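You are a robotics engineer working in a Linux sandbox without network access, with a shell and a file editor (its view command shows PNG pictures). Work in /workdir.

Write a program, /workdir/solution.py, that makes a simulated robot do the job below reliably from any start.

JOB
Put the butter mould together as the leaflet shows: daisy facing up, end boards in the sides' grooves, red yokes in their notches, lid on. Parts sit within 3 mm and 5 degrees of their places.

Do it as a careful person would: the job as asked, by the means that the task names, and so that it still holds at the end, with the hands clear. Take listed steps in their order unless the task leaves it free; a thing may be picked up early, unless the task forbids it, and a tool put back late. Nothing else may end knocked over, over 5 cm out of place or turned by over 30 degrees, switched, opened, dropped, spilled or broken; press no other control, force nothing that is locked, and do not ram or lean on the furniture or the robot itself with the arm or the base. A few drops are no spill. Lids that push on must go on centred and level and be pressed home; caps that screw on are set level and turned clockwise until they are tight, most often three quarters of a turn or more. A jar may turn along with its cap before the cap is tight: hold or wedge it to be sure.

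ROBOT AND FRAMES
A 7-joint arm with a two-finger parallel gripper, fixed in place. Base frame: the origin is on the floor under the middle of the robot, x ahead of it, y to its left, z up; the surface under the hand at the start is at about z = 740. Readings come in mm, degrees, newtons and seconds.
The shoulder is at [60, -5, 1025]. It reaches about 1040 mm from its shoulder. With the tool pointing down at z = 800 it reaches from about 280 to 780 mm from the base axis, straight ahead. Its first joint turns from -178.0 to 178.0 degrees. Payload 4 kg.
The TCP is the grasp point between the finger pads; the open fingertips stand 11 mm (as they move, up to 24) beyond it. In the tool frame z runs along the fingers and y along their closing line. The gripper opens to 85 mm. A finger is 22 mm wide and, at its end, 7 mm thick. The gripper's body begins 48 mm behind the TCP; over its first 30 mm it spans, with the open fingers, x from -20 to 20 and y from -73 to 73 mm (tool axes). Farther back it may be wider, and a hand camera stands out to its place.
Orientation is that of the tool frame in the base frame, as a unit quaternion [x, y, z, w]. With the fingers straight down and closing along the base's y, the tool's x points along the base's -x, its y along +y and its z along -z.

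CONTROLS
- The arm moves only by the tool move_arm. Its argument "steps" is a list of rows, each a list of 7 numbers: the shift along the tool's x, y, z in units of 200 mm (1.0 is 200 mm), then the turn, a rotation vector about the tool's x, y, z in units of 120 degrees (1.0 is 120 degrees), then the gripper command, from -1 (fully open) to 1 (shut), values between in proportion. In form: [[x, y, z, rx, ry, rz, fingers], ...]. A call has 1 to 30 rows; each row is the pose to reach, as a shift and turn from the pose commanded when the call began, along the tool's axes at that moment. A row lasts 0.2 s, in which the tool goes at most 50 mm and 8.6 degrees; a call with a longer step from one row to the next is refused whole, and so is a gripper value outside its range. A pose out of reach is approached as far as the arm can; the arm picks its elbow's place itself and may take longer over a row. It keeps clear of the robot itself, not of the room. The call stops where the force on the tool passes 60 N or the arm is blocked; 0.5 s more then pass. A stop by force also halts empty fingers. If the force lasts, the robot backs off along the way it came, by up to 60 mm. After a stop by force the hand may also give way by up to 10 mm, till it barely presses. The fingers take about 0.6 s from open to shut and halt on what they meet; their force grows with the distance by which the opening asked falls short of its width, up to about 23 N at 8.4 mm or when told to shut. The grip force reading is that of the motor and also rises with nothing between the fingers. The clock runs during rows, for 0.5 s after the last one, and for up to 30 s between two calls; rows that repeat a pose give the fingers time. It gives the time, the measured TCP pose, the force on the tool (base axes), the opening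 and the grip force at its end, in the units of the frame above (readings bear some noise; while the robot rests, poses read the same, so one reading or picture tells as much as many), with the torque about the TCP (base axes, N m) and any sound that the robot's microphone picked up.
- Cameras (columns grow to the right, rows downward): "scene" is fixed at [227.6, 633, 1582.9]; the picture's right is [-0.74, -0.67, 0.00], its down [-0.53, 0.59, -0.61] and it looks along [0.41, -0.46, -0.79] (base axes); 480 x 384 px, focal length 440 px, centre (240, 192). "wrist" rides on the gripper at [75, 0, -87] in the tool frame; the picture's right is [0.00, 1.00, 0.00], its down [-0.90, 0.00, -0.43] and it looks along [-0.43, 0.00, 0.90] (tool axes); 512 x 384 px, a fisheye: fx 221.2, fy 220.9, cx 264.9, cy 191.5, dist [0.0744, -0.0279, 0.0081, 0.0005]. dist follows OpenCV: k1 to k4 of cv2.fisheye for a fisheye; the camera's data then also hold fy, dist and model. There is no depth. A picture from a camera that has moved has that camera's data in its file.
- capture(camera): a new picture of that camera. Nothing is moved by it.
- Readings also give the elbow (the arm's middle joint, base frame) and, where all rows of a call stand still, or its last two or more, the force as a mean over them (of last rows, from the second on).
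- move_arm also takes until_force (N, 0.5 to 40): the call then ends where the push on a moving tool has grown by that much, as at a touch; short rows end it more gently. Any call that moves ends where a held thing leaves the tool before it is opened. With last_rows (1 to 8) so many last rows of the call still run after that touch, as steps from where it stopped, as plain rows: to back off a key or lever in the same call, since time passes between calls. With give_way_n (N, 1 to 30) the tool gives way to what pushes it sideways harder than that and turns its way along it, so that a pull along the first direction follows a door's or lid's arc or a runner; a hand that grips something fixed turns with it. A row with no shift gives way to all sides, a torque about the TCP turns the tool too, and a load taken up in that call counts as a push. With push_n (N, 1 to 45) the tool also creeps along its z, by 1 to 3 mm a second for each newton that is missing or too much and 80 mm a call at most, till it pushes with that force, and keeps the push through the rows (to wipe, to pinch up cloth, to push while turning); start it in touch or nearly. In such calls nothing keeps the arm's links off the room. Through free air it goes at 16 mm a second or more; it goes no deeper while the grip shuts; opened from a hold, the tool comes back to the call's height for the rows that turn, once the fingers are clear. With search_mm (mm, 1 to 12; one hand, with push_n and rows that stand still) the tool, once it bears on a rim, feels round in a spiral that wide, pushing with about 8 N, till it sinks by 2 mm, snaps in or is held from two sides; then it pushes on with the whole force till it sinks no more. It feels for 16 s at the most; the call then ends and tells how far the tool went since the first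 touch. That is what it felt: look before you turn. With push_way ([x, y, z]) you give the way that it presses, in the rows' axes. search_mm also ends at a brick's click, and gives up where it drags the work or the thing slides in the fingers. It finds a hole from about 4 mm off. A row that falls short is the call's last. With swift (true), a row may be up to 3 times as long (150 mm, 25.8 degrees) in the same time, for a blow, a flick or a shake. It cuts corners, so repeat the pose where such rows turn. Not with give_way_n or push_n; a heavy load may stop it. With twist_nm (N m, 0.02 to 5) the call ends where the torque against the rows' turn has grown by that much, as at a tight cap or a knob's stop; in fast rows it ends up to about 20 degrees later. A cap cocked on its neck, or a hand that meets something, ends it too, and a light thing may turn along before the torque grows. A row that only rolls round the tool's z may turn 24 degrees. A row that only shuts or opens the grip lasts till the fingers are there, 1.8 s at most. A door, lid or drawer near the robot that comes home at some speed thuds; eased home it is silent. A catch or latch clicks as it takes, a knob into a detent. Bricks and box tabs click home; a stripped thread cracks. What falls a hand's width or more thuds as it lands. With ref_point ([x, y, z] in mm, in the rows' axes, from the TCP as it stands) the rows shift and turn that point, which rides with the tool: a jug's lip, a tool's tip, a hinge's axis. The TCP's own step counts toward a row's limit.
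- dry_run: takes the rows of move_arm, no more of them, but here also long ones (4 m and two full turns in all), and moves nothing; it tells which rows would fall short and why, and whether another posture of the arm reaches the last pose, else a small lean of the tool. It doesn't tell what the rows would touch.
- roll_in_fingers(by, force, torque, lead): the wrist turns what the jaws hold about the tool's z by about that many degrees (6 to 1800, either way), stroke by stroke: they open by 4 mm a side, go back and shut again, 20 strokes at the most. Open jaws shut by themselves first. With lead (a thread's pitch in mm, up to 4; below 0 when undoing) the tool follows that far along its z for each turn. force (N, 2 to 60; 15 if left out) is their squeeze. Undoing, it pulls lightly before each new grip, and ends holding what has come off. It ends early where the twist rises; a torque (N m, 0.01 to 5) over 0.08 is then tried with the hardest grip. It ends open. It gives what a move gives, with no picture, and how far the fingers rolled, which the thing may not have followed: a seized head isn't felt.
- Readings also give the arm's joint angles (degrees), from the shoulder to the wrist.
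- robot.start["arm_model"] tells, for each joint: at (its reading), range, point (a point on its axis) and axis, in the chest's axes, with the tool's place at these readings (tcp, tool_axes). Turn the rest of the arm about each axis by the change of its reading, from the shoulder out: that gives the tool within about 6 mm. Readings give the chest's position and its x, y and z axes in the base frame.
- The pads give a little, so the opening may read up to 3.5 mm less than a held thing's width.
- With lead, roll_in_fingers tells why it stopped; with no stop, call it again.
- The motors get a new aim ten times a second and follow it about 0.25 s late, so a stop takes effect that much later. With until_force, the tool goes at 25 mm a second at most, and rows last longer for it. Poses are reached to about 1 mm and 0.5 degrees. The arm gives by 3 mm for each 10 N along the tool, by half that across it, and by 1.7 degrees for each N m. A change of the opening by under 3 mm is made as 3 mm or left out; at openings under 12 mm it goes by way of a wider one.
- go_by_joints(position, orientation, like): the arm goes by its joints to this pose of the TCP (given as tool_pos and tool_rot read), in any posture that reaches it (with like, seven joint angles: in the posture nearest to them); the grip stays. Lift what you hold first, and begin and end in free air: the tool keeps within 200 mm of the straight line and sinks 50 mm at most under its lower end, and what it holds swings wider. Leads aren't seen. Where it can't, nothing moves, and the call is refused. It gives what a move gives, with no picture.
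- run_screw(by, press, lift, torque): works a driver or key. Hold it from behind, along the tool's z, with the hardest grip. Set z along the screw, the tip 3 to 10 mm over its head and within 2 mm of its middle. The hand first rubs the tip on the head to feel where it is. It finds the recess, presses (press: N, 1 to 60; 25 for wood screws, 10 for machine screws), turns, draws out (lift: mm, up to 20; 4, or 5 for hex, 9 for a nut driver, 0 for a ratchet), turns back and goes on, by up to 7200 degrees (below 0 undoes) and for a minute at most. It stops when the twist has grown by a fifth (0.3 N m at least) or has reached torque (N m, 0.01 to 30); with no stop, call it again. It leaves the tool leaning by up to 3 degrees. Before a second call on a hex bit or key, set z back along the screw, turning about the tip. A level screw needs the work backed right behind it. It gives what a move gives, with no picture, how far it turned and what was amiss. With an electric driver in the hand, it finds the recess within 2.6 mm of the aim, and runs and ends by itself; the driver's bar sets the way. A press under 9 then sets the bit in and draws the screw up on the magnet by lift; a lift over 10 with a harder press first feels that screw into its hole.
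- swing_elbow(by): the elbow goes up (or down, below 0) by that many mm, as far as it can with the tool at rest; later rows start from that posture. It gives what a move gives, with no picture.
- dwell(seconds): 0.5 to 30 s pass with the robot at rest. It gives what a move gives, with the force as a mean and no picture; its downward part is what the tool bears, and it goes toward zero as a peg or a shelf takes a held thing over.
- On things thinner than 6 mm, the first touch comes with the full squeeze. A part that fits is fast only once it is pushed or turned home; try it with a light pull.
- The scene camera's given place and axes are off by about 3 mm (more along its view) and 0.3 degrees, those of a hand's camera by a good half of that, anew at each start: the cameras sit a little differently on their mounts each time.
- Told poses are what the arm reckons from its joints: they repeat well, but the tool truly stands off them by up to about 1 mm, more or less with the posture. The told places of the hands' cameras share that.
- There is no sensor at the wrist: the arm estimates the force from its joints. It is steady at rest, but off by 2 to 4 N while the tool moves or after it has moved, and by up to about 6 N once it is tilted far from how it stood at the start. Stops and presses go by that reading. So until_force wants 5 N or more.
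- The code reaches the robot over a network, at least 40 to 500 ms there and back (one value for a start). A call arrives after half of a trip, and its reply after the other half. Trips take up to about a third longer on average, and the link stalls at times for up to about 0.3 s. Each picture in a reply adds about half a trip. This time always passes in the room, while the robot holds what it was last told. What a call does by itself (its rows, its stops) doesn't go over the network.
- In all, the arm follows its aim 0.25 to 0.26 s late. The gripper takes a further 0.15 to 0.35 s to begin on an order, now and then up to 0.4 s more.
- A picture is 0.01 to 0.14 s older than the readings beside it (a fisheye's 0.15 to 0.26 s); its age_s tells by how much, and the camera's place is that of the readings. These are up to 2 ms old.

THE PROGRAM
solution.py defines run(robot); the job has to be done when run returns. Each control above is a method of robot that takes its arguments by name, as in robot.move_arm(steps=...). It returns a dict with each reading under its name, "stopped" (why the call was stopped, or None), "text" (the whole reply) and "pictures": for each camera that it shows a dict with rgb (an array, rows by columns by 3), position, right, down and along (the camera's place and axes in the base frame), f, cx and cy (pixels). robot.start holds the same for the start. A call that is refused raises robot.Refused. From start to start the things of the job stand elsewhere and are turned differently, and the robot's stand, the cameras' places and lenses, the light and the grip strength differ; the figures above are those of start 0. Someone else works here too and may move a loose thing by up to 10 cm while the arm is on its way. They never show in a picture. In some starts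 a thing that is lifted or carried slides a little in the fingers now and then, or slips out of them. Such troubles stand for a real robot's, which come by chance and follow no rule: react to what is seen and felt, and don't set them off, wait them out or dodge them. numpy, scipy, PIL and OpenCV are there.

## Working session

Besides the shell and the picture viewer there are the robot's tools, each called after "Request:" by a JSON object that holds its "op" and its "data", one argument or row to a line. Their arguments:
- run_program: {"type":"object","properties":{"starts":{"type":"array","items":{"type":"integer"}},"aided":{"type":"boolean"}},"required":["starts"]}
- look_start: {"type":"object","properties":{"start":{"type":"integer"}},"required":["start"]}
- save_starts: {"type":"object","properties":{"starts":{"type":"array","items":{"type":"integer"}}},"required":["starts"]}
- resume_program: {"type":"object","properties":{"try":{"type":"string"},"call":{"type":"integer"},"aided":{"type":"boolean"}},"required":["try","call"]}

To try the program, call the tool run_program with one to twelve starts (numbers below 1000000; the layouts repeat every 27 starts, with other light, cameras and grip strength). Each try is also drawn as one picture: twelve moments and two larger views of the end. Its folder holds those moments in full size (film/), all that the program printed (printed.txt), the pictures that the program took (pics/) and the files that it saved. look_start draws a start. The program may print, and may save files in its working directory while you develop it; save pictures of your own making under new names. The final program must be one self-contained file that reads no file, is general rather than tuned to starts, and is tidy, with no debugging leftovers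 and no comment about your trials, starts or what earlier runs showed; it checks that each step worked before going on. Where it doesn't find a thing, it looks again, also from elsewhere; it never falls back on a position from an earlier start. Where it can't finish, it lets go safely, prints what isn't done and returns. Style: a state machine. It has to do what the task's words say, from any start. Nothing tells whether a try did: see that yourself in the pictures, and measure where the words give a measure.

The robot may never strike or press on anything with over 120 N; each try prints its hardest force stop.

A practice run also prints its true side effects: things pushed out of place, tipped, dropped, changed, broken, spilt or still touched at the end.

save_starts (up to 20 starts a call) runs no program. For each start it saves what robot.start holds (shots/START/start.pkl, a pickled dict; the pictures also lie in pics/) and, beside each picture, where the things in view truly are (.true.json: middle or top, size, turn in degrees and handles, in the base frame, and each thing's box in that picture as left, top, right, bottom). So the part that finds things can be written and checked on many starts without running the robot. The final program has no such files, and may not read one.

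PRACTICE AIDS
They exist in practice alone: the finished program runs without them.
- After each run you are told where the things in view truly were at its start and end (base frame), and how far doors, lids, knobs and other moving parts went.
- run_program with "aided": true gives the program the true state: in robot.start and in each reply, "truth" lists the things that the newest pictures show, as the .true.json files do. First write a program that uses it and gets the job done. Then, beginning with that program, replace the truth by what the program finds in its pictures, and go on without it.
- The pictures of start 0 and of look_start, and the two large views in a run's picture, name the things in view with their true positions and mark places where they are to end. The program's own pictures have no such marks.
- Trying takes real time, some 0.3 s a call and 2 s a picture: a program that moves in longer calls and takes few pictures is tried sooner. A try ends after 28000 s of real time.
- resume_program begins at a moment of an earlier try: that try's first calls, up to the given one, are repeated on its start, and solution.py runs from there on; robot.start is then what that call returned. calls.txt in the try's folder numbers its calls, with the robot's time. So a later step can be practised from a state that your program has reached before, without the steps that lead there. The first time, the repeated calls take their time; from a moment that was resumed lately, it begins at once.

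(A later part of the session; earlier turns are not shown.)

Request:
{"op": "resume_program", "data": {
  "try": "025_start8",
  "call": 85,
  "aided": true
}}

```text
start 8: the program crashed; ended at 343 s after 41 calls; force stops 0; side effects: none; picture: runs/026_start8/film.png
truly, at the start (base frame, mm): mould base middle [526.0, -24.0, 756.0], turned -88.0 degrees; daisy plate middle [585.0, -209.0, 747.0], turned 113.0 degrees; grooved side middle [732.0, 182.0, 776.0], turned -88.0 degrees; end board middle [716.0, -193.0, 771.0], turned -61.0 degrees; locking yoke middle [461.0, 133.0, 761.0], turned -12.0 degrees; grooved side middle [791.0, 184.0, 776.0], turned -88.0 degrees; end board middle [764.0, -166.0, 771.0], turned -61.0 degrees; locking yoke middle [583.0, 172.0, 761.0], turned 95.0 degrees; mould lid middle [753.0, -29.0, 764.0], turned 113.0 degrees
truly, at the end (base frame, mm): mould base middle [526.0, -24.0, 756.0], turned -88.0 degrees; daisy plate middle [527.0, -23.0, 771.0], turned -88.0 degrees; grooved side middle [493.0, -26.0, 786.0], turned -88.0 degrees; end board middle [716.0, -193.0, 771.0], turned -61.0 degrees; locking yoke middle [461.0, 133.0, 761.0], turned -12.0 degrees; grooved side middle [835.0, 171.0, 749.0], turned -92.0 degrees; end board middle [764.0, -166.0, 771.0], turned -61.0 degrees; locking yoke middle [583.0, 172.0, 761.0], turned 95.0 degrees; mould lid middle [753.0, -29.0, 764.0], turned 113.0 degrees; narrow drying stand middle [740.0, -179.0, 748.0], turned -61.0 degrees
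drag: the side could not be worked on where it lay
 for p in j.scene.parts],found=[p.found for p in j.scene.parts],floor=[p.floor for p in j.scene.parts],seat=[p.seat for p in j.scene.parts],holder=[j.scene.parts.index(p.holder) if p.holder else None for p in j.scene.parts],mount=j.scene.mount,tool=j.arm.pose,opening=j.arm.opening,grip=j.grip,plan=j.plan and (j.scene.parts.index(j.plan.part),j.plan.seat,j.plan.flip,j.plan.grip.pose),truth=_G.get('truth'),state=_G.get('state')); _G['pic']=None
                                                                                                                                                                                                                                                                                                                                                                                                   ^^^^^^^^^^^
AttributeError: 'Drag' object has no attribute 'seat'

Traceback (most recent call last):
  File "solution.py", line 1755, in run
    _snap(); open('log.txt','w').write('\n'.join(_L)+'\n'); _pk.dump(_S,open('snaps.pkl','wb'))
    ~~~~~^^
  File "solution.py", line 1717, in _snap
    _S[_G['pic']]=dict(poses=[p.pose.copy() for p in j.scene.parts],found=[p.found for p in j.scene.parts],floor=[p.floor for p in j.scene.parts],seat=[p.seat for p in j.scene.parts],holder=[j.scene.parts.index(p.holder) if p.holder else None for p in j.scene.parts],mount=j.scene.mount,tool=j.arm.pose,opening=j.arm.opening,grip=j.grip,plan=j.plan and (j.scene.parts.index(j.plan.part),j.plan.seat,j.plan.flip,j.plan.grip.pose),truth=_G.get('truth'),state=_G.get('state')); _G['pic']=None
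                                                                                                                                                                                                                                                                                                                                                                                                   ^^^^^^^^^^^
AttributeError: 'Drag' object has no attribute 'seat'
```

```bash
cd /workdir; ./ev; r=$(ls runs | tail -1); ./lg $r 0 999 1 | awk '/DRAG/{p=1} p{print} /PRINT/{p=0}' | cut -c1-150 | head -40
```

```text
Traceback (most recent call last):
  File "/workdir/./ev", line 5, in <module>
    for l in open(d+'/log.txt').read().split('\n'):
             ~~~~^^^^^^^^^^^^^^
FileNotFoundError: [Errno 2] No such file or directory: '/workdir/runs/026_start8/log.txt'
awk: fatal: cannot open file `/workdir/runs/026_start8/log.txt' for reading: No such file or directory
```

```bash
cd /workdir && cat build.sh && wc -l src/* && cat src/z_tail.py && cat src/e_job.py
```

```text
#!/bin/bash
# ./build.sh -> dev build with logging tail; ./build.sh final -> clean; ./build.sh hook.py -> dev + hook
cd /workdir
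if [ "$1" = final ]; then cat src/[a-y]_*.py > solution.py; else cat src/[a-z]_*.py $1 > solution.py; fi
python3 -c "import solution"
  259 src/a_geometry.py
  459 src/b_vision.py
  127 src/b_zhunt.py
  139 src/c_arm.py
  258 src/d_plan.py
  444 src/e_job.py
   69 src/z_tail.py
 1755 total


# ---- development logging
import pickle as _pk, time as _time, traceback as _tb
np.set_printoptions(precision=1, suppress=True, linewidth=200)
_L=[]; _S={}; _G={'n':0,'pic':None}
def _log(*a): _L.append('%3d '%_G['n']+' '.join(str(round(x,2)) if isinstance(x,float) else str(x) for x in a))
def _wrap(cls,name,after=None,before=None):
    f=getattr(cls,name,None)
    if f is None: return
    def g(self,*a,**k):
        if before: before(self,*a,**k)
        r=f(self,*a,**k)
        if after: after(self,r,*a,**k)
        return r
    g.__name__=name; setattr(cls,name,g)
class _Rob:
    def __init__(s,r): s.r=r; s.start=r.start; s.Refused=r.Refused
    def __getattr__(s,n):
        f=getattr(s.r,n)
        def g(**k):
            _snap(); _G['n']+=1; r=f(**k)
            if n=='capture':
                _G['pic']=_G['n']; _G['truth']=r.get('truth')
            else: _log('   .',n[:4],len(k.get('steps',[])),r['t'],r['tool_pos'],'F',r['wrist_force'],'w',r['gripper_width'],'q',np.round(r['joint angles']).astype(int),r['stopped'] or '',*[f'{a}={b}' for a,b in r.items() if 'sound' in a or 'hear' in a or 'short' in a])
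            return r
        return g
def _snap():
    j=_G.get('job')
    if j and _G['pic']:
        _S[_G['pic']]=dict(poses=[p.pose.copy() for p in j.scene.parts],found=[p.found for p in j.scene.parts],floor=[p.floor for p in j.scene.parts],seat=[p.seat for p in j.scene.parts],holder=[j.scene.parts.index(p.holder) if p.holder else None for p in j.scene.parts],mount=j.scene.mount,tool=j.arm.pose,opening=j.arm.opening,grip=j.grip,plan=j.plan and (j.scene.parts.index(j.plan.part),j.plan.seat,j.plan.flip,j.plan.grip.pose),truth=_G.get('truth'),state=_G.get('state')); _G['pic']=None
def _st(n):
    def b(s,*a): _snap(); _G['state']=n; _log('STATE',n,'cpu',round(_time.process_time()))
    return b
for _n in 'drag begin survey calibrate seek choose pick lift carry gauge align withdraw insert press release finish recover give_up set_down'.split(): _wrap(Assembly,_n,before=_st(_n))
def _plan(s,p,*a):
    if isinstance(p,Drag): return _log('PLAN',p.part.name,'DRAG',p.part.middle,p.way,p.tool[:3,3],p.tool[:3,2],'cost',float(p.cost))
    k=s.kinematics; t=s.tool_to_pick(p.part,p.grip); g=p.grip.pose
    if not p.step:
        u=s.rest_poses(p.part,[p.stance])[0]@g
        return _log('PLAN',p.part.name,'TIP',p.part.middle,'up',p.part.pose[2,:3],'->',p.stance[2,:3],u[:3,3],'cost',float(p.cost),'w',float(p.grip.width),'d',float(p.grip.depth),'tilts',np.degrees(np.arccos([-t[2,2],-u[2,2]])),k.joints(t)[4:].round(),k.joints(u)[4:].round())
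    sp=s.seat_pose(p.step,p.seat,p.flip); u=s.tool_to_seat(p.step,sp,g,p.step.gates[0])
    _log('PLAN',p.part.name,p.part.middle,p.step.seats[p.seat],'cost',float(p.cost),'lean',round(np.degrees(np.arcsin(g[2,0]))),'x',round(g[0,3]),'open',p.opening,'roll',float(gap(t,p.part.pose@g)[1]),float(gap(u,sp@g)[1]),'j7',round(k.joints(t)[6]),round(k.joints(u)[6]))
_wrap(Planner,'next_move',_plan)
_wrap(Scene,'fit_resting',lambda s,r,parts,views,*a,**k:_log('  rest',parts[0].name,len(parts),r,parts[0].pose[:3,3],float(heading(parts[0].pose[:3,0]))))
def _tr(p):
    c=[t for t in _G.get('truth') or [] if p.name[:3] in t['name'] and 'stand' not in t['name']]
    if not c: return ''
    t=min(c,key=lambda t:norm(t['centre']-p.middle)); return 'ERR %s tilt %s est %.1f'%((p.middle-t['centre'])@p.pose[:3,:3],t['tilt'],np.degrees(np.arccos(min(1,p.pose[2,2]))))
def _gv(s,g): return to_vector(shift(z=-16)@inv(g)@s.plan.grip.pose@shift(z=16))
_wrap(Assembly,'track_held',lambda s,r,v:_log('  held',r,_gv(s,s.grip),_tr(s.plan.part)))
_wrap(Assembly,'sight',lambda s,r:_log('  sight',r,to_vector(inv(s.seat_pose())@s.plan.part.pose)))
_wrap(Assembly,'sinks',lambda s,r,seat,to,*a:_log('  SINK',to,r,to_vector(inv(s.seat_pose())@s.arm.pose@inv(s.grip)),'F',s.arm.reading['wrist_force']))
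_wrap(Assembly,'release',lambda s,r:_log('  MISFIT',s.plan.part.name,np.array(s.plan.part.misfit(s.seat_pose())),to_vector(inv(s.seat_pose())@s.plan.part.pose),_tr(s.plan.part)))
_wrap(Hunt,'find',lambda s,r,spot:_log('  HUNT',s.part.name,r,float(s.scene.support([s.part],s.views)),s.part.floor,s.part.middle,'up',s.part.pose[2,:3],_tr(s.part)))
_wrap(Scene,'belied',lambda s,r,p,v:_log('  belied',p.name,r,s.support([p],v,1.5),max([len(s.edges([p],w).uv) for w in v]+[0])/len(p.shape.points)))
_wrap(Assembly,'gauge',lambda s,r:_log('  gauged',_gv(s,s.grip)))
_wrap(Assembly,'calibrate',lambda s,r:_log('  mount',to_vector(s.scene.mount).round(2).tolist()))
_print=print
def print(*a): _log('PRINT',*a); _print(*a)
def run(robot):
    try:
        _G['job']=j=Assembly(_Rob(robot))
        if 'HOOK' in globals(): HOOK(j)
        j.run()
    except Exception:
        print(_tb.format_exc()[-900:])
    finally:
        _snap(); open('log.txt','w').write('\n'.join(_L)+'\n'); _pk.dump(_S,open('snaps.pkl','wb'))
# ---------------------------------------------------------------- the job

# Places to look from: bearing and distance from the shoulder, and the tool's outward tilt.
LOOKOUTS = ((-28, 400, 5), (-1, 400, 5), (26, 400, 5), (53, 400, 5), (34, 500, 30),
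            (44, 630, 19), (22, 630, 19), (0, 630, 19), (-22, 630, 19), (2, 500, 30))
LOOKOUT_HEIGHT = TABLE + 260
# Places to look from round a point: the tool's turn, and its step aside as a share of its height.
ROUND = ((-100, 0), (-15, -0.7), (15, 0.7), (100, -0.7))
# Hand and load travel above the tallest loose thing, wherever that may have been moved to.
TALLEST = TABLE + 66
HOVER_HEIGHT = TABLE + 92
MOST_TROUBLES, MOST_MOVES = 16, 50


class Assembly:
    """The state machine. Each state is a method that returns the next state, or None at the end."""

    def __init__(self, robot):
        self.robot = robot
        self.arm, self.kinematics, self.scene = Arm(robot), Kinematics(robot.start), Scene()
        self.planner = Planner(self.scene, self.kinematics)
        self.views, self.calibrated = [], False
        self.troubles = 0
        self.plan = None
        self.grip = None
        self.gates, self.aside = [], np.eye(4)
        self.misses = self.withdrawals = 0

    def run(self):
        state = self.begin
        while state:
            try:
                state = state()
            except (Trouble, self.robot.Refused) as trouble:
                print(f'{state.__name__}: {trouble}')
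                self.troubles += 1
                if state == self.give_up:
                    state = self.report
                else:
                    state = self.recover if self.troubles < MOST_TROUBLES else self.give_up

    # ------------------------------------------------------------ moving

    @property
    def held(self):
        return None if self.grip is None else self.plan.part

    def check(self, arrived=True):
        if self.held and self.arm.opening < 3:
            raise Trouble(f'the {self.held.name} has slipped out of the fingers')
        if not arrived:
            raise Trouble(f'the arm stopped short ({self.arm.reading["stopped"]})')

    def move(self, goal, step=15.0, **options):
        self.check(self.arm.line(goal, step, **options))

    def travel(self, goal):
        """Goes to a pose in free air by the lowest arc that clears everything."""
        def room(tool):
            return self.scene.leeway(apply(tool, points), [self.held])

        arm, kinematics, ends = self.arm, self.kinematics, (self.arm.aim, goal)
        points = self.planner.hand_points(arm.opening, self.held, self.grip)
        lowest = max(min(T[2, 3] for T in ends), TALLEST - min((points @ T[2, :3]).min() for T in ends))
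        wanted = min(room(T) for T in ends) - 2
        best_cost, best = np.inf, None
        for rise, plumb, bow in itertools.product((15, 40, 70, 100, 140, 190), (False, True), (0, 70, 150)):
            cost = rise / 100 + 1.5 * plumb + bow / 300
            if cost >= best_cost:
                continue
            path = kinematics.arc(*ends, arm.reading['joint angles'][6], lowest + rise, bow, plumb)
            away = [min(norm((T - end)[:2, 3]) + gap(T, end)[1] for end in ends) for T in path]
            cost += max(0, *(min(wanted + a, 20) - room(T) for T, a in zip(path, away)))
            cost += max(kinematics.strain(T) for T in path)
            if cost < best_cost:
                best_cost, best = cost, path
        self.check(arm.follow(best + [goal]))

    def backed_off(self, tool, clear):
        """The pose drawn back along the fingers till they are that far clear of the part."""
        return self.kinematics.within_reach(tool @ shift(z=-self.plan.grip.depth - clear), spare=4)

    def lookout(self, bearing, distance, tilt):
        foot = shift(*self.kinematics.shoulder[:2]) @ turn('z', bearing)
        return foot @ shift(distance, 0, LOOKOUT_HEIGHT) @ turn('y', -tilt) @ HALF_TURN @ DOWN

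    def seat_pose(self):
        return self.planner.seat_pose(self.plan.step, self.plan.seat, self.plan.flip)

    def over(self, seat, height):
        """The tool's pose that holds the part this high over the seat."""
        return self.planner.tool_to_seat(self.plan.step, seat, self.grip, height)

    def hover(self, x=0.0, y=0.0):
        seat = pose(self.scene.base.pose[:3, :2] @ [x, y]) @ self.seat_pose()
        return self.kinematics.within_reach(self.over(seat, HOVER_HEIGHT - seat[2, 3]), spare=4)

    def beside_mould(self):
        """A hover over bare table."""
        def cost(tool):
            below = apply(part.shape.set_on(tool @ inv(self.grip), TABLE + 18), part.shape.skin)
            return (gap(tool, self.arm.aim)[0] / 100 + gap(tool, self.hover())[1] / 5 + self.kinematics.strain(tool)
                    - self.scene.leeway(below, [part]) / 4)

        part = self.held
        return min((self.hover(r * np.cos(a), r * np.sin(a)) for r in (80, 120, 160, 200)
                    for a in np.arange(8) * np.pi / 4), key=cost)

    def lower(self, seat, height, **options):
        """Takes the part to that height over the seat; tells whether it got there without meeting anything."""
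        arrived = self.arm.line(self.over(seat, height), 4.5, until_force=14, **options)
        self.check()
        return arrived

    def sinks(self, seat, push_to, enough):
        """Pushes the part lightly down towards one height; tells whether it got below the other."""
        self.move(self.over(seat, push_to), 2.2, touching=True)
        return self.below(seat, enough)

    def below(self, seat, height):
        return self.arm.pose[2, 3] < self.over(seat, height)[2, 3]

    def let_go(self, place, holder=None):
        """Eases off the push, opens the fingers and draws them away from the part, which stays at that place."""
        self.move(shift(z=0.3) @ self.arm.pose, touching=True)
        self.held.put(place, holder)
        self.grip = None
        if holder is None:
            self.arm.set_fingers(self.arm.opening + 1.5)
        self.arm.set_fingers(self.plan.grip.width + 7)
        self.move(self.backed_off(self.arm.aim, 20), 8)

    # ------------------------------------------------------------ looking

    def look(self, past_load=False):
        picture = self.robot.capture(camera='wrist')['pictures']['wrist']
        tool, held = self.arm.pose, self.held
        hand = [(gripper_shape(self.arm.opening), tool)]
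        if held:
            held.pose = tool @ inv(self.grip)
            hand += [(held.shape, shift(z=-slide) @ held.pose) for slide in (0, 15) if past_load]
        return View(picture, self.scene.mount, tool, hand)

    def look_from(self, tools):
        views = []
        for tool in tools:
            self.travel(tool)
            views.append(self.look(past_load=True))
        return views

    def look_round(self, point, height):
        """Views of a point from several sides."""
        facing = pose(point) @ turn('z', heading(point - self.kinematics.shoulder) + 180)
        tools = [facing @ turn('z', yaw) @ shift(0.5 * height - 60, aside * height, height) @ DOWN
                 for yaw, aside in sorted(ROUND, reverse=self.arm.reading['joint angles'][6] > 0)]
        tools = [self.kinematics.within_reach(tool, spare=25) for tool in tools]
        return self.look_from(t for t in tools if self.planner.room(t, self.arm.opening, self.held) > 15)

    def fit_mould(self, view):
        """Measures the base with all that sits in it, then the play of each board."""
        scene = self.scene
        group = scene.group(scene.base)
        if scene.fit_resting(group, [view], 4) < SEEN:
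            raise Trouble('the mould is not where it was')
        boards = [p for p in group if p.shape in (SIDE, END) and p.seat is not None]
        if boards:
            scene.refine([Body([p], (0.25, 0.25, 0.1, 0.05, 0.05, 0.15)) for p in boards], [view], (2, 1.5, 1.5))

    def fit_held(self, view, along, down, swing):
        """Fits the part within these bounds of its known place in the fingers."""
        part, scene = self.held, self.scene
        part.pose = shift(z=-np.mean(down)) @ view.tool @ inv(self.grip)
        pads = apply(view.tool, np.array([0, 0, fingertip(self.plan.grip.width) - 8]))
        drop, twist = np.ptp(down) / 2, min(swing, 5) if part.shape is LID else 0.3
        closing = view.tool[:3, 1]
        level = unit(np.cross(closing, [0, 0, 1]))
        frame = pose(pads, np.c_[level, closing, np.cross(level, closing)])
        body = Body([part], (along / 2, 0.5, drop, 0.15, swing / 2, twist), frame)
        if drop > 1:
            scene.search(body, [view], (along, 0.8, drop, 0, swing, twist))
        scene.refine([body], [view], (1.5, 1.5, 1.2))
        return Fit(scene.support([part], [view]), part.pose)

    def measure_grip(self):
        """Measures anew how the part lies in the fingers; tells whether it was made out."""
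        view = self.look()
        fits = [self.fit_held(view, *span) for span in ((1, (-4, 22), 1.5), (5, (-4, 12), 10), (15, (-10, 22), 45))]
        fit = fits[np.argmax([fit.support - 0.06 * i for i, fit in enumerate(fits)])]
        if fit.support > SEEN:
            self.grip = inv(fit.pose) @ view.tool
        return fit.support > SEEN

    def track_held(self, view):
        """Follows the part if it has slid down in the fingers; tells whether it was made out.

        A grip that has been gauged over bare table is trusted more than what shows against the mould.
        """
        part, scene, gauged = self.held, self.scene, self.withdrawals > 0
        part.foot_hidden = True
        lower = self.fit_held(view, 1, (1, 23), 1.5)
        self.fit_held(view, 0.25, (-0.12, 0.12), 0.25)
        slid = lower.pose[2, 3] < part.pose[2, 3] and lower.support > scene.support([part], [view], 1.3) + 0.08
        if slid and not gauged:
            part.pose = lower.pose
        self.grip = inv(part.pose) @ view.tool
        made_out = gauged or scene.support([part], [view], 2.0, family=1) >= 0.3
        part.foot_hidden = False
        return made_out

    def sight(self):
        """Measures the held part and the mould in one picture; tells whether the part was made out."""
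        view = self.look()
        if not self.track_held(view):
            return False
        self.fit_mould(view)
        return True

    # ------------------------------------------------------------ states

    def begin(self):
        first = self.lookout(*LOOKOUTS[0])
        self.arm.take_posture(first, self.kinematics.joints(first))
        return self.survey

    def survey(self):
        """Looks over the whole table, from slightly other places each time."""
        swing = 5 * np.sin(2 * self.troubles)
        self.views = self.look_from(self.lookout(bearing + swing, *rest) for bearing, *rest in LOOKOUTS)
        take_stock(self.scene, self.views, self.held)
        return self.seek if self.calibrated else self.calibrate

    def calibrate(self):
        """Finds how the wrist camera sits on its mount, from views of the parts from all round."""
        def adjust(reaches):
            scene.refine([Body([p], (5, 5, 0.3, 0.05, 0.05, 5), prior=p.settled) for p in scene.known],
                         self.views, reaches, calibrate=True)

        scene = self.scene
        if not scene.base.found:
            raise Trouble('the base is not to be seen')
        adjust((3, 2, 1.5))
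        close = self.look_round(scene.base.middle, 125)
        self.views += close
        adjust((6, 5, 4, 3, 2, 2, 1.5, 1.5))
        if any(scene.support([scene.base], [view]) < SEEN for view in close):
            scene.mount = np.eye(4)
            raise Trouble('the base is not where it was')
        self.calibrated = True
        take_stock(scene, self.views, self.held)
        return self.seek

    def seek(self):
        """Looks closely for what is missing: where it was last, and wherever something unknown lies."""
        scene = self.scene
        if scene.missing:
            spots = [p.middle for p in scene.missing if p.floor is None]
            for x, y, _ in spots + scene.table.strange_spots(self.views, scene.known):
                spot = np.array([x, y, TABLE + 20])
                close = self.look_round(spot, 170)
                self.views += close
                take_stock(scene, self.views, self.held)
                while len(close) > 1 and any(Hunt(scene, part, close).find(spot) for part in scene.missing):
                    check_contents(scene, self.views)
                if not scene.missing:
                    break
            else:
                raise Trouble('not to be seen: ' + ', '.join(p.name for p in scene.missing))
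        return self.carry if self.held else self.choose

    def choose(self):
        """Notes which parts sit in their places, and plans the next move."""
        scene, planner = self.scene, self.planner
        for step in STEPS:
            loose = []
            for part in [p for p in scene.parts if p.shape is step.shape and p.seat is None]:
                seat, flip = planner.nearest_vacancy(step, part)
                if max(part.misfit(planner.seat_pose(step, seat, flip))) < 2.8:
                    part.seat, part.holder = seat, scene.base
                else:
                    loose.append(part)
            if loose:
                self.plan = planner.next_move(step, loose)
                if len(planner.tried) >= MOST_MOVES or self.plan.cost > MOST_COST:
                    return self.give_up
                return self.drag if isinstance(self.plan, Drag) else self.pick
        return self.finish

    def drag(self):
        """Draws a thing along the table under the fingertips; it then has to be found anew."""
        (_, part, tool, way), arm = self.plan, self.arm
        arm.set_fingers(0)
        self.travel(tool @ shift(z=-25))
        self.move(tool, 8)
        if not arm.line(shift(z=-25) @ tool, 2.5, touching=True, until_force=7):
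            start = arm.pose
            arm.line(pose(way) @ start, 6, touching=True, push_n=9, push_way=(-start[2, :3]).tolist())
            for member in self.scene.group(part):
                member.pose = shift(*(arm.pose - start)[:2, 3]) @ member.pose
        raise Trouble(f'the {part.name} could not be worked on where it lay')

    def pick(self):
        plan, part, arm = self.plan, self.plan.part, self.arm
        self.planner.tried.append(plan)
        arm.set_fingers(plan.opening)
        self.travel(self.kinematics.within_reach(self.backed_off(self.planner.tool_to_pick(part, plan.grip), 22)))
        view = self.look()
        if self.scene.fit_resting([part], [view]) < SEEN:
            raise Trouble(f'the {part.name} is not where it was')
        if face_right_way(part, [view]):
            return self.choose
        tool = self.planner.tool_to_pick(part, plan.grip)
        self.move(self.backed_off(tool, 6))
        if not arm.line(tool, 5, until_force=12) and gap(tool, arm.pose)[0] > 3:
            raise Trouble(f'the fingers do not get round the {part.name}')
        arm.set_fingers(0)
        if abs(arm.opening - plan.grip.width + 1) > 4:
            arm.set_fingers(plan.opening)
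            raise Trouble(f'the {part.name} is not between the fingers')
        self.grip, self.withdrawals = plan.grip.pose, 0
        part.loosen()
        return self.lift

    def lift(self):
        """Lifts the part clear; one that lies on its seat already is only lifted over the rim that it bears on."""
        step, part = self.plan.step, self.held
        begun = step and self.planner.begun(step, part, self.seat_pose())
        tipped = gap(part.pose @ self.grip, self.arm.aim)[1] > 8
        self.move(self.kinematics.within_reach(shift(z=3.5 if begun else 20) @ self.arm.aim, spare=4), 6)
        if not begun:
            return self.gauge if tipped else self.carry
        self.gates = [gate for gate in step.gates if gate < part.misfit(self.seat_pose())[1] + 3.5]
        self.misses, self.aside = 0, np.eye(4)
        return self.insert

    def carry(self):
        plan = self.plan
        if (not plan.step or self.withdrawals > 2
                or self.planner.seat_cost(plan.step, self.seat_pose(), self.grip) > plan.cost + 15):
            return self.set_down
        self.travel(self.hover())
        return self.align

    def align(self):
        step = self.plan.step
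        self.gates, self.misses, self.aside = list(step.gates), 0, np.eye(4)
        off_daisy = shift(y=-1.2 if step.shape is SIDE else 0)
        if not self.sight():
            return self.withdraw
        seat = self.seat_pose() @ off_daisy
        self.move(self.over(seat, min((inv(seat) @ self.held.pose)[2, 3] - 4, step.gates[0] + 22)), 8)
        return self.insert if self.lower(seat, step.gates[0] + 4) else self.withdraw

    def insert(self):
        """Takes the part past the next rim; where it bears on the rim, it is lifted and tried a little aside."""
        if not self.sight():
            return self.withdraw
        if not self.gates:
            return self.press
        gate, angle = self.gates[0], 2.4 * self.misses
        aside = self.aside @ shift(*(0.6 * np.sqrt(self.misses) * np.array([np.sin(angle), np.cos(angle)])))
        seat = self.seat_pose() @ aside
        if not self.lower(seat, gate + 1.5, touching=gate != self.plan.step.gates[0]):
            return self.withdraw
        if self.sinks(seat, gate - 3.5, gate - 2.2):
            self.gates, self.misses, self.aside = self.gates[1:], 0, aside
            return self.insert if self.gates else self.press
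        self.misses += 1
        self.move(self.over(seat, gate + 3.5), 4, touching=True)
        return self.insert if self.misses < 12 else self.withdraw

    def press(self):
        """Pushes the part home. If it seemed to have slid, it also has to be felt to bear on its seat."""
        seat = self.seat_pose() @ self.aside
        near = self.below(seat, 7) or self.lower(seat, 4, touching=True)
        slid = self.grip[2, 3] - self.plan.grip.pose[2, 3] > 3
        home = near and self.sinks(seat, -2.5 if slid else -1.5, max(2.5, 0.3 * self.plan.step.gates[-1]))
        return self.release if home and not (slid and self.below(seat, -1.8)) else self.withdraw

    def withdraw(self):
        self.withdrawals += 1
        self.move(self.hover(), 5)
        return self.gauge

    def gauge(self):
        """Measures the grip anew, with bare table behind the part."""
        self.travel(self.beside_mould())
        return self.carry if self.measure_grip() else self.set_down

    def release(self):
        part, scene = self.held, self.scene
        self.let_go(self.seat_pose(), scene.base)
        view = self.look()
        self.fit_mould(view)
        body = Body([part], (2, 2, 0.5, 0.3, 0.3, 2))
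        scene.search(body, [view], (2, 2, 0, 0, 0, 2))
        scene.refine([body], [view])
        if scene.support([part], [view]) < 0.4:
            part.loosen()
            raise Trouble(f'the {part.name} does not sit where it was put')
        return self.choose

    def set_down(self):
        """Stands the part on the table, to be gripped afresh."""
        part = self.held
        place, = self.planner.rest_poses(part, [self.plan.stance])
        self.travel(shift(z=30) @ place @ self.grip)
        self.measure_grip()
        self.move(shift(z=15) @ place @ self.grip, 5)
        self.arm.line(shift(z=-2) @ place @ self.grip, 2, touching=True, until_force=8)
        self.check()
        self.let_go(place)
        if self.scene.fit_resting([part], [self.look()], 8) < SEEN:
            raise Trouble(f'the {part.name} does not stand where it was put')
        return self.choose

    def recover(self):
        """Notes a lost part and rises clear, to take stock afresh."""
        arm, kinematics = self.arm, self.kinematics
        arm.follow([arm.aim] * 3, touching=True)
        if self.held and arm.opening < 3:
            self.held.pose = arm.pose @ inv(self.grip)
            self.held.found, self.grip = False, None
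        rise = max(LOOKOUT_HEIGHT - 100 - arm.aim[2, 3], 30)
        arm.follow([kinematics.within_reach(shift(z=rise * t) @ arm.aim, spare=4) for t in eased(rise, 10)])
        arm.follow(kinematics.arc(arm.aim, self.lookout(*LOOKOUTS[0]), arm.reading['joint angles'][6], LOOKOUT_HEIGHT))
        return self.begin

    def give_up(self):
        if self.held:
            self.set_down()
        return self.finish()

    def finish(self):
        self.travel(self.lookout(*LOOKOUTS[1]))
        return self.report

    def report(self):
        undone = [p.name for step in STEPS for p in self.scene.parts if p.shape is step.shape and p.seat is None]
        print('Not in place: ' + ', '.join(undone) if undone else 'The butter mould is assembled.')
        return None


def run(robot):
    Assembly(robot).run()
```

```bash
cd /workdir && cat src/d_plan.py
```

```text
# ---------------------------------------------------------------- planning

# width: between the fingers; low: how far down the fingers reach, from the part's foot; offsets and yaws: the
# grips to choose from; seats: x, y, z and turn on the base; gates: the heights over its seat at which the part
# can catch on a rim; roll: by how much it may lean on its way in.
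Step = namedtuple('Step', 'shape width low offsets yaws seats gates roll')
STEPS = (
    Step(DAISY, 53.5, 1.5, (0,), (0, 180), [(0, 0, 24, 0)], (7,), 3),
    Step(SIDE, 12, 30, (0, 18, -18, 36, -36), (0, 180), [(0, -34, 16, 0), (0, 34, 16, 180)], (8,), 6),
    Step(END, 8, 22, (0,), (0, 180), [(-58, 0, 24, 90), (58, 0, 24, 90)], (52, 14), 4),
    Step(YOKE, 16, 32.5, (0,), (0, 180), [(-78, 0, 44, 90), (78, 0, 44, 90)], (6,), 9),
    Step(LID, 30, 22, (0,), range(0, 360, 30), [(0, 0, 64, 0)], (12,), 3),
)
# Beside an end board the fingers have room for a yoke's very top only, too little to carry it by. So a yoke is
# brought with a deep grip, perched on the sides' ends next to its notches, and gripped anew there.
PERCH = Step(YOKE, 16, 14, (0, 12, -12), (0, 180), [(-91, 0, 50, 90), (91, 0, 50, 90)], (26,), 12)
MOST_COST = 50
PAD = np.array([(x, 0, z) for x in np.linspace(-11, 11, 12) for z in np.linspace(-36, 0, 25)])

# pose: the tool's in the part's frame; depth: how far the fingers reach over the part; roll: by how much the
# closing fingers may tip the part towards the robot.
Grip = namedtuple('Grip', 'cost pose width depth roll')
# A plan with no step only stands the part on the table, in that stance.
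Plan = namedtuple('Plan', 'cost part grip opening stance step seat flip', defaults=(None, None, 0))
# The shut fingertips start over the part in that pose of the tool, press on it and draw it that way.
Drag = namedtuple('Drag', 'cost part tool way')


def cheapest(plans):
    return min(plans, key=lambda plan: plan.cost)


def fitting_grips(step):
    """The grips from above with which a part can be put in; a lean above 0 raises the camera."""
    for offset, yaw, lean in itertools.product(step.offsets, step.yaws, (0, 8, -8, 16, -16, 24, -24, 32, 40)):
        tip = shift(z=step.low + 11 * np.sin(np.radians(abs(lean)))) @ turn('y', lean) @ DOWN
        on_part = PAD[apply(tip, PAD)[:, 2] < step.shape.high[2]]
        tip = shift(offset) @ turn('z', yaw) @ shift(-apply(tip, on_part)[:, 0].mean()) @ tip
        cost = (lean / (25 if lean > 0 else 14)) ** 2 + (offset / 25) ** 2 + 0.5 * abs(np.sin(np.radians(yaw)))
        yield Grip(cost, tip @ shift(z=-fingertip(step.width)), step.width, -on_part[:, 2].min(),
                   20 if step.width < 20 else 7)


def any_grips(shape):
    """Grips from all round, with the fingertips short of the faces that the part may lie on."""
    boxes = [np.c_[shape.low, shape.high]] if shape is SIDE else shape.boxes
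    for box, stance, angle, offset in itertools.product(boxes, STANCES, range(0, 360, 15), range(-78, 79, 26)):
        half = np.ptp(box, axis=1) / 2
        frame = stance @ turn('x', 90) @ turn('y', angle)
        across, closing, ahead = np.abs(frame[:3, :3].T)
        frame[(across * half).argmax(), 3] = offset
        width = 2 * half @ closing
        if width > 81 or (np.abs(frame[:3, 3]) > half).any():
            continue
        to_faces = half - frame[:3, 3] * np.sign(frame[:3, 2]) - 11 * across - 1.5
        for advance in np.arange(min(8, *(to_faces[ahead > 0.1] / ahead[ahead > 0.1])), -45, -2):
            on_part = PAD[(np.abs(apply(frame @ shift(z=advance), PAD)) < half).all(1)]
            if len(on_part) >= 20 and on_part[:, 2].min() > -32:
                tool = pose(box.mean(1)) @ frame @ shift(z=advance - fingertip(width))
                hand, load = gripper_shape(width + 7), apply(inv(tool), shape.points)
                if min(shape.distance(apply(tool, hand.skin)), hand.distance(load), WRIST.distance(load) - 5) > 1:
                    cost = 60 / len(on_part) + norm(box.mean(1) + frame[:3, 3] - shape.middle) / 40
                    yield Grip(cost, tool, width, -on_part[:, 2].min(), 0)
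                    break


class Planner:
    """Chooses which part goes where, and how it is held."""

    def __init__(self, scene, kinematics):
        self.scene, self.kinematics = scene, kinematics
        self.tried = []

    def seat_pose(self, step, seat, flip):
        """Where a part belongs, going by where the parts that take it actually sit."""
        scene, (x, y, z, yaw) = self.scene, step.seats[seat]
        sides, ends = ([inv(scene.base.pose) @ p.pose for p in parts if p.seat is not None]
                       for parts in (scene.sides, scene.ends))
        if step.shape in (END, YOKE) and len(sides) == 2:
            a, b = sorted((apply(T, np.array([x * T[0, 0], 0, 57])) for T in sides), key=lambda p: p[1])
            (x, y, _), yaw = (a + b) / 2, heading(b - a)
        elif step.shape is LID and len(sides) == len(ends) == 2:
            x = np.mean([apply(T, np.array([0, 0, 51]))[0] for T in ends])
            y = np.mean([apply(T, np.array([0, 0, 60]))[1] for T in sides])
        return scene.base.pose @ shift(x, y, z) @ turn('z', yaw + flip)

    def vacancies(self, step):
        """The seats of that step that are still free, each with the turns that the part may go in with."""
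        taken = [p.seat for p in self.scene.parts if p.shape is step.shape]
        flips = (0,) if step.shape is SIDE else (0, 180)
        return [(seat, flip) for seat in range(len(step.seats)) if seat not in taken for flip in flips]

    def nearest_vacancy(self, step, part):
        return min(self.vacancies(step), key=lambda vacancy: norm(part.misfit(self.seat_pose(step, *vacancy))))

    def rest_poses(self, part, stances):
        """The part's poses on a free spot of the table."""
        shoulder = self.kinematics.shoulder
        spot = self.scene.table.free_spot([p for p in self.scene.known if p is not part], shoulder, 550)
        facing = pose(spot) @ turn('z', heading(spot - shoulder))
        return [part.shape.set_on(facing @ stance @ pose(-part.shape.middle), TABLE) for stance in stances]

    def tool_for(self, place, grip, pivot_height, most, spare):
        """The tool's pose with the part at that place, rolled about the part's length if the reach needs it."""
        pivot = apply(place, np.array([0, 0, pivot_height]))
        return self.kinematics.within_reach(place @ grip, pivot, place[:3, 0], most, spare)

    @staticmethod
    def bearing_height(part):
        return 26 if part.shape is YOKE and part.holder is not None else 3

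    def tool_to_pick(self, part, grip, spare=4.0):
        return self.tool_for(part.pose, grip.pose, self.bearing_height(part), grip.roll, spare)

    def tool_to_seat(self, step, seat_pose, grip, height, spare=4.0):
        pivot_height = max(26, step.low + 5) if step.shape is YOKE else max(step.gates[0] - height, 0) / 2
        return self.tool_for(seat_pose @ shift(z=height), grip, pivot_height, step.roll, spare)

    @staticmethod
    def hand_points(opening, part=None, grip=None):
        """Points on the hand, and on the part if it is held with that grip, in the tool frame."""
        load = [] if grip is None else [apply(inv(grip), part.shape.skin)]
        return np.vstack([gripper_shape(opening).skin, WRIST.skin] + load)

    def room(self, tool, opening, part):
        """The least distance of the hand from everything but the part."""
        edges = [apply(inv(tool) @ p.pose, p.shape.points) for p in self.scene.known
                 if p is not part and p.shape.distance(apply(inv(p.pose), tool[None, :3, 3])) < 90]
        return min([self.scene.leeway(apply(tool, self.hand_points(opening)), [part])]
                   + [gripper_shape(opening).distance(points) for points in edges])

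    def cramp(self, tool, opening, part, wanted=3.0):
        """A cost for having less room than wanted."""
        lacking = max(wanted - self.room(tool, opening, part), 0)
        return lacking * (2 + lacking)

    def reach_cost(self, tool, level):
        lacking = max(7.5 - self.kinematics.spare(tool), 0)
        return (self.kinematics.strain(tool) + 1.5 * gap(tool, level)[1] + 2 * lacking
                + max(25 - self.kinematics.spare(tool), 0) / 30)

    def seat_cost(self, step, seat_pose, grip):
        return max(self.reach_cost(self.tool_to_seat(step, seat_pose, grip, height, 7.5),
                                   seat_pose @ shift(z=height) @ grip) for height in (0, step.gates[0] + 3))

    def opening_for(self, part, grip):
        """The cost of getting the fingers round the part, and how wide to open them."""
        tool = self.tool_to_pick(part, grip)
        askew = np.tan(np.radians(gap(tool, part.pose @ grip.pose)[1]))
        least = grip.width + 7 + 2 * askew * (part.shape.high[2] - self.bearing_height(part))
        return min((self.cramp(tool, opening, part) + (opening == least), opening) for opening in (least + 9, least))

    def staleness(self, part, grip):
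        """A cost that grows with each time that this grip has been tried."""
        return 0.3 * sum(plan.part is part and np.allclose(plan.grip.pose, grip.pose) for plan in self.tried) ** 2

    def fitting(self, step, part, vacancies):
        """The easiest way to take the part to one of these seats."""
        options = []
        for grip in fitting_grips(step):
            cost = (grip.cost + self.staleness(part, grip)
                    + self.reach_cost(self.tool_to_pick(part, grip, 7.5), part.pose @ grip.pose))
            options += [(cost + self.seat_cost(step, self.seat_pose(step, *v), grip.pose), v, grip) for v in vacancies]
        best = None
        for cost, vacancy, grip in sorted(options, key=lambda option: option[0]):
            if best and cost >= best.cost:
                break
            seated = self.tool_to_seat(step, self.seat_pose(step, *vacancy), grip.pose, 0)
            squeeze, opening = self.opening_for(part, grip)
            cost += squeeze + self.cramp(seated, grip.width + 6, part, 0.5)
            if best is None or cost < best.cost:
                best = Plan(cost, part, grip, opening, turn('z', -heading(grip.pose[:3, 0])), step, *vacancy)
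        return best

    def righting(self, part):
        """The first of the moves that tip a part from stance to stance till it stands upright and free."""
        def hold_cost(place, grip):
            tool = place @ grip.pose
            if tool[2, 2] > -0.45:
                return np.inf
            straight_wrist = max(45 - self.kinematics.joints(tool)[5], 0) / 15
            return (grip.cost / 2 + 8 * (1 + tool[2, 2]) ** 2 + straight_wrist ** 2 + self.reach_cost(tool, tool)
                    + self.cramp(tool, grip.width + 7, part))

        stances = [turn('z', yaw) @ stance for stance in STANCES for yaw in range(0, 360, 30)]
        grips = list(any_grips(part.shape))
        costs = np.array([[hold_cost(T, grip) for grip in grips] for T in self.rest_poses(part, stances)])
        to_go = np.array([0 if stance[2, 2] > 0.5 else np.inf for stance in stances])
        for _ in range(3):
            to_go = np.minimum(to_go, 3 + (costs + (costs + to_go[:, None]).min(0)).min(1))
        total = costs + to_go[:, None] + [hold_cost(part.pose, grip) + self.staleness(part, grip) for grip in grips]
        i, j = np.unravel_index(total.argmin(), total.shape)
        return Plan(total[i, j] + 5, part, grips[j], self.opening_for(part, grips[j])[1], stances[i])

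    def dragging(self, part):
        """A way to draw a thing that is hemmed in or out of reach into the open."""
        def way_cost(way):
            tightest = min(scene.leeway(body + way * t, group) for t in np.linspace(0.1, 1, 10))
            too_far = max(norm((part.middle + way - kinematics.shoulder)[:2]) - 620, 0)
            shut_in = 50 - openness[TableMap.cells(body + way)].clip(0, 50).mean()
            return 20 * max(-tightest, 0) + too_far / 10 + shut_in / 5 + norm(way) / 50

        def touch_cost(tool):
            along = [kinematics.within_reach(pose(way * t) @ tool) for t in np.linspace(0, 1, 5)]
            return (max(self.cramp(T, 0, None) + kinematics.strain(T) for T in along) + 10 * (1 + tool[2, 2])
                    + norm((apply(tool, tip) - part.middle)[:2]) / 20)

        scene, kinematics = self.scene, self.kinematics
        group, body, tip = scene.group(part), apply(part.pose, part.shape.core), np.array([0, 0, fingertip(0)])
        openness = scene.table.openness([p for p in scene.known if p not in group])
        way = min((turn('z', a)[:3, 0] * r for a in range(0, 360, 10) for r in (40, 80, 120, 160)), key=way_cost)
        spots = [p + [0, 0, 11] for p in body[::len(body) // 60 + 1]]
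        tools = [kinematics.within_reach(pose(spot + tip) @ turn('z', yaw) @ DOWN, spot, spare=20)
                 for spot in spots for yaw in range(0, 360, 45)]
        tool = min(tools, key=touch_cost)
        return Drag(touch_cost(tool) + way_cost(way), part, tool, way)

    def next_move(self, step, parts):
        """What to do next about these parts, which do not sit in their places yet; what leans on them goes first."""
        plan = self.easiest(step, parts)
        burdens = [p for p in self.scene.known if self.leans_on(p, plan.part)]
        if burdens:
            plan = self.righting(burdens[0])
        if plan.cost < MOST_COST:
            return plan
        seat_cost = plan.step and self.seat_cost(plan.step, self.seat_pose(*plan[-3:]), plan.grip.pose)
        return self.dragging(self.scene.base if plan.step and seat_cost > plan.cost / 3 else plan.part)

    def easiest(self, step, parts):
        for part in parts:
            vacancy = self.nearest_vacancy(step, part)
            if self.begun(step, part, self.seat_pose(step, *vacancy)):
                return self.fitting(step, part, [vacancy])
        step = PERCH if step.shape is YOKE else step
        vacancies = self.vacancies(step)
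        fallen = [p for p in parts if p.floor is None or p.pose[2, 2] < 0.9]
        if fallen:
            part = max(fallen, key=lambda p: p.middle[2])
            direct = [self.fitting(step, part, vacancies)] if part.pose[2, 2] > 0.7 else []
            return cheapest(direct + [self.righting(part)])
        ways = [[self.fitting(step, part, [v for v in vacancies if v[0] == seat]) for part, seat in zip(parts, order)]
                for order in itertools.permutations({seat for seat, _ in vacancies})]
        best = cheapest(min(ways, key=lambda way: sum(plan.cost for plan in way)))
        hemmed_in = self.opening_for(best.part, best.grip)[0] > 4
        return cheapest([best, self.righting(best.part)]) if hemmed_in else best

    @staticmethod
    def begun(step, part, seat_pose):
        """Whether the part lies on or in its seat already, short of being home."""
        sideways, high = part.misfit(seat_pose)
        return sideways < 20 and high < step.gates[0] + 4

    @staticmethod
    def leans_on(other, part):
        return (other.floor is None and other.pose[2, 2] < part.pose[2, 2]
                and part.shape.distance(apply(inv(part.pose) @ other.pose, other.shape.points)) < 2)
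```

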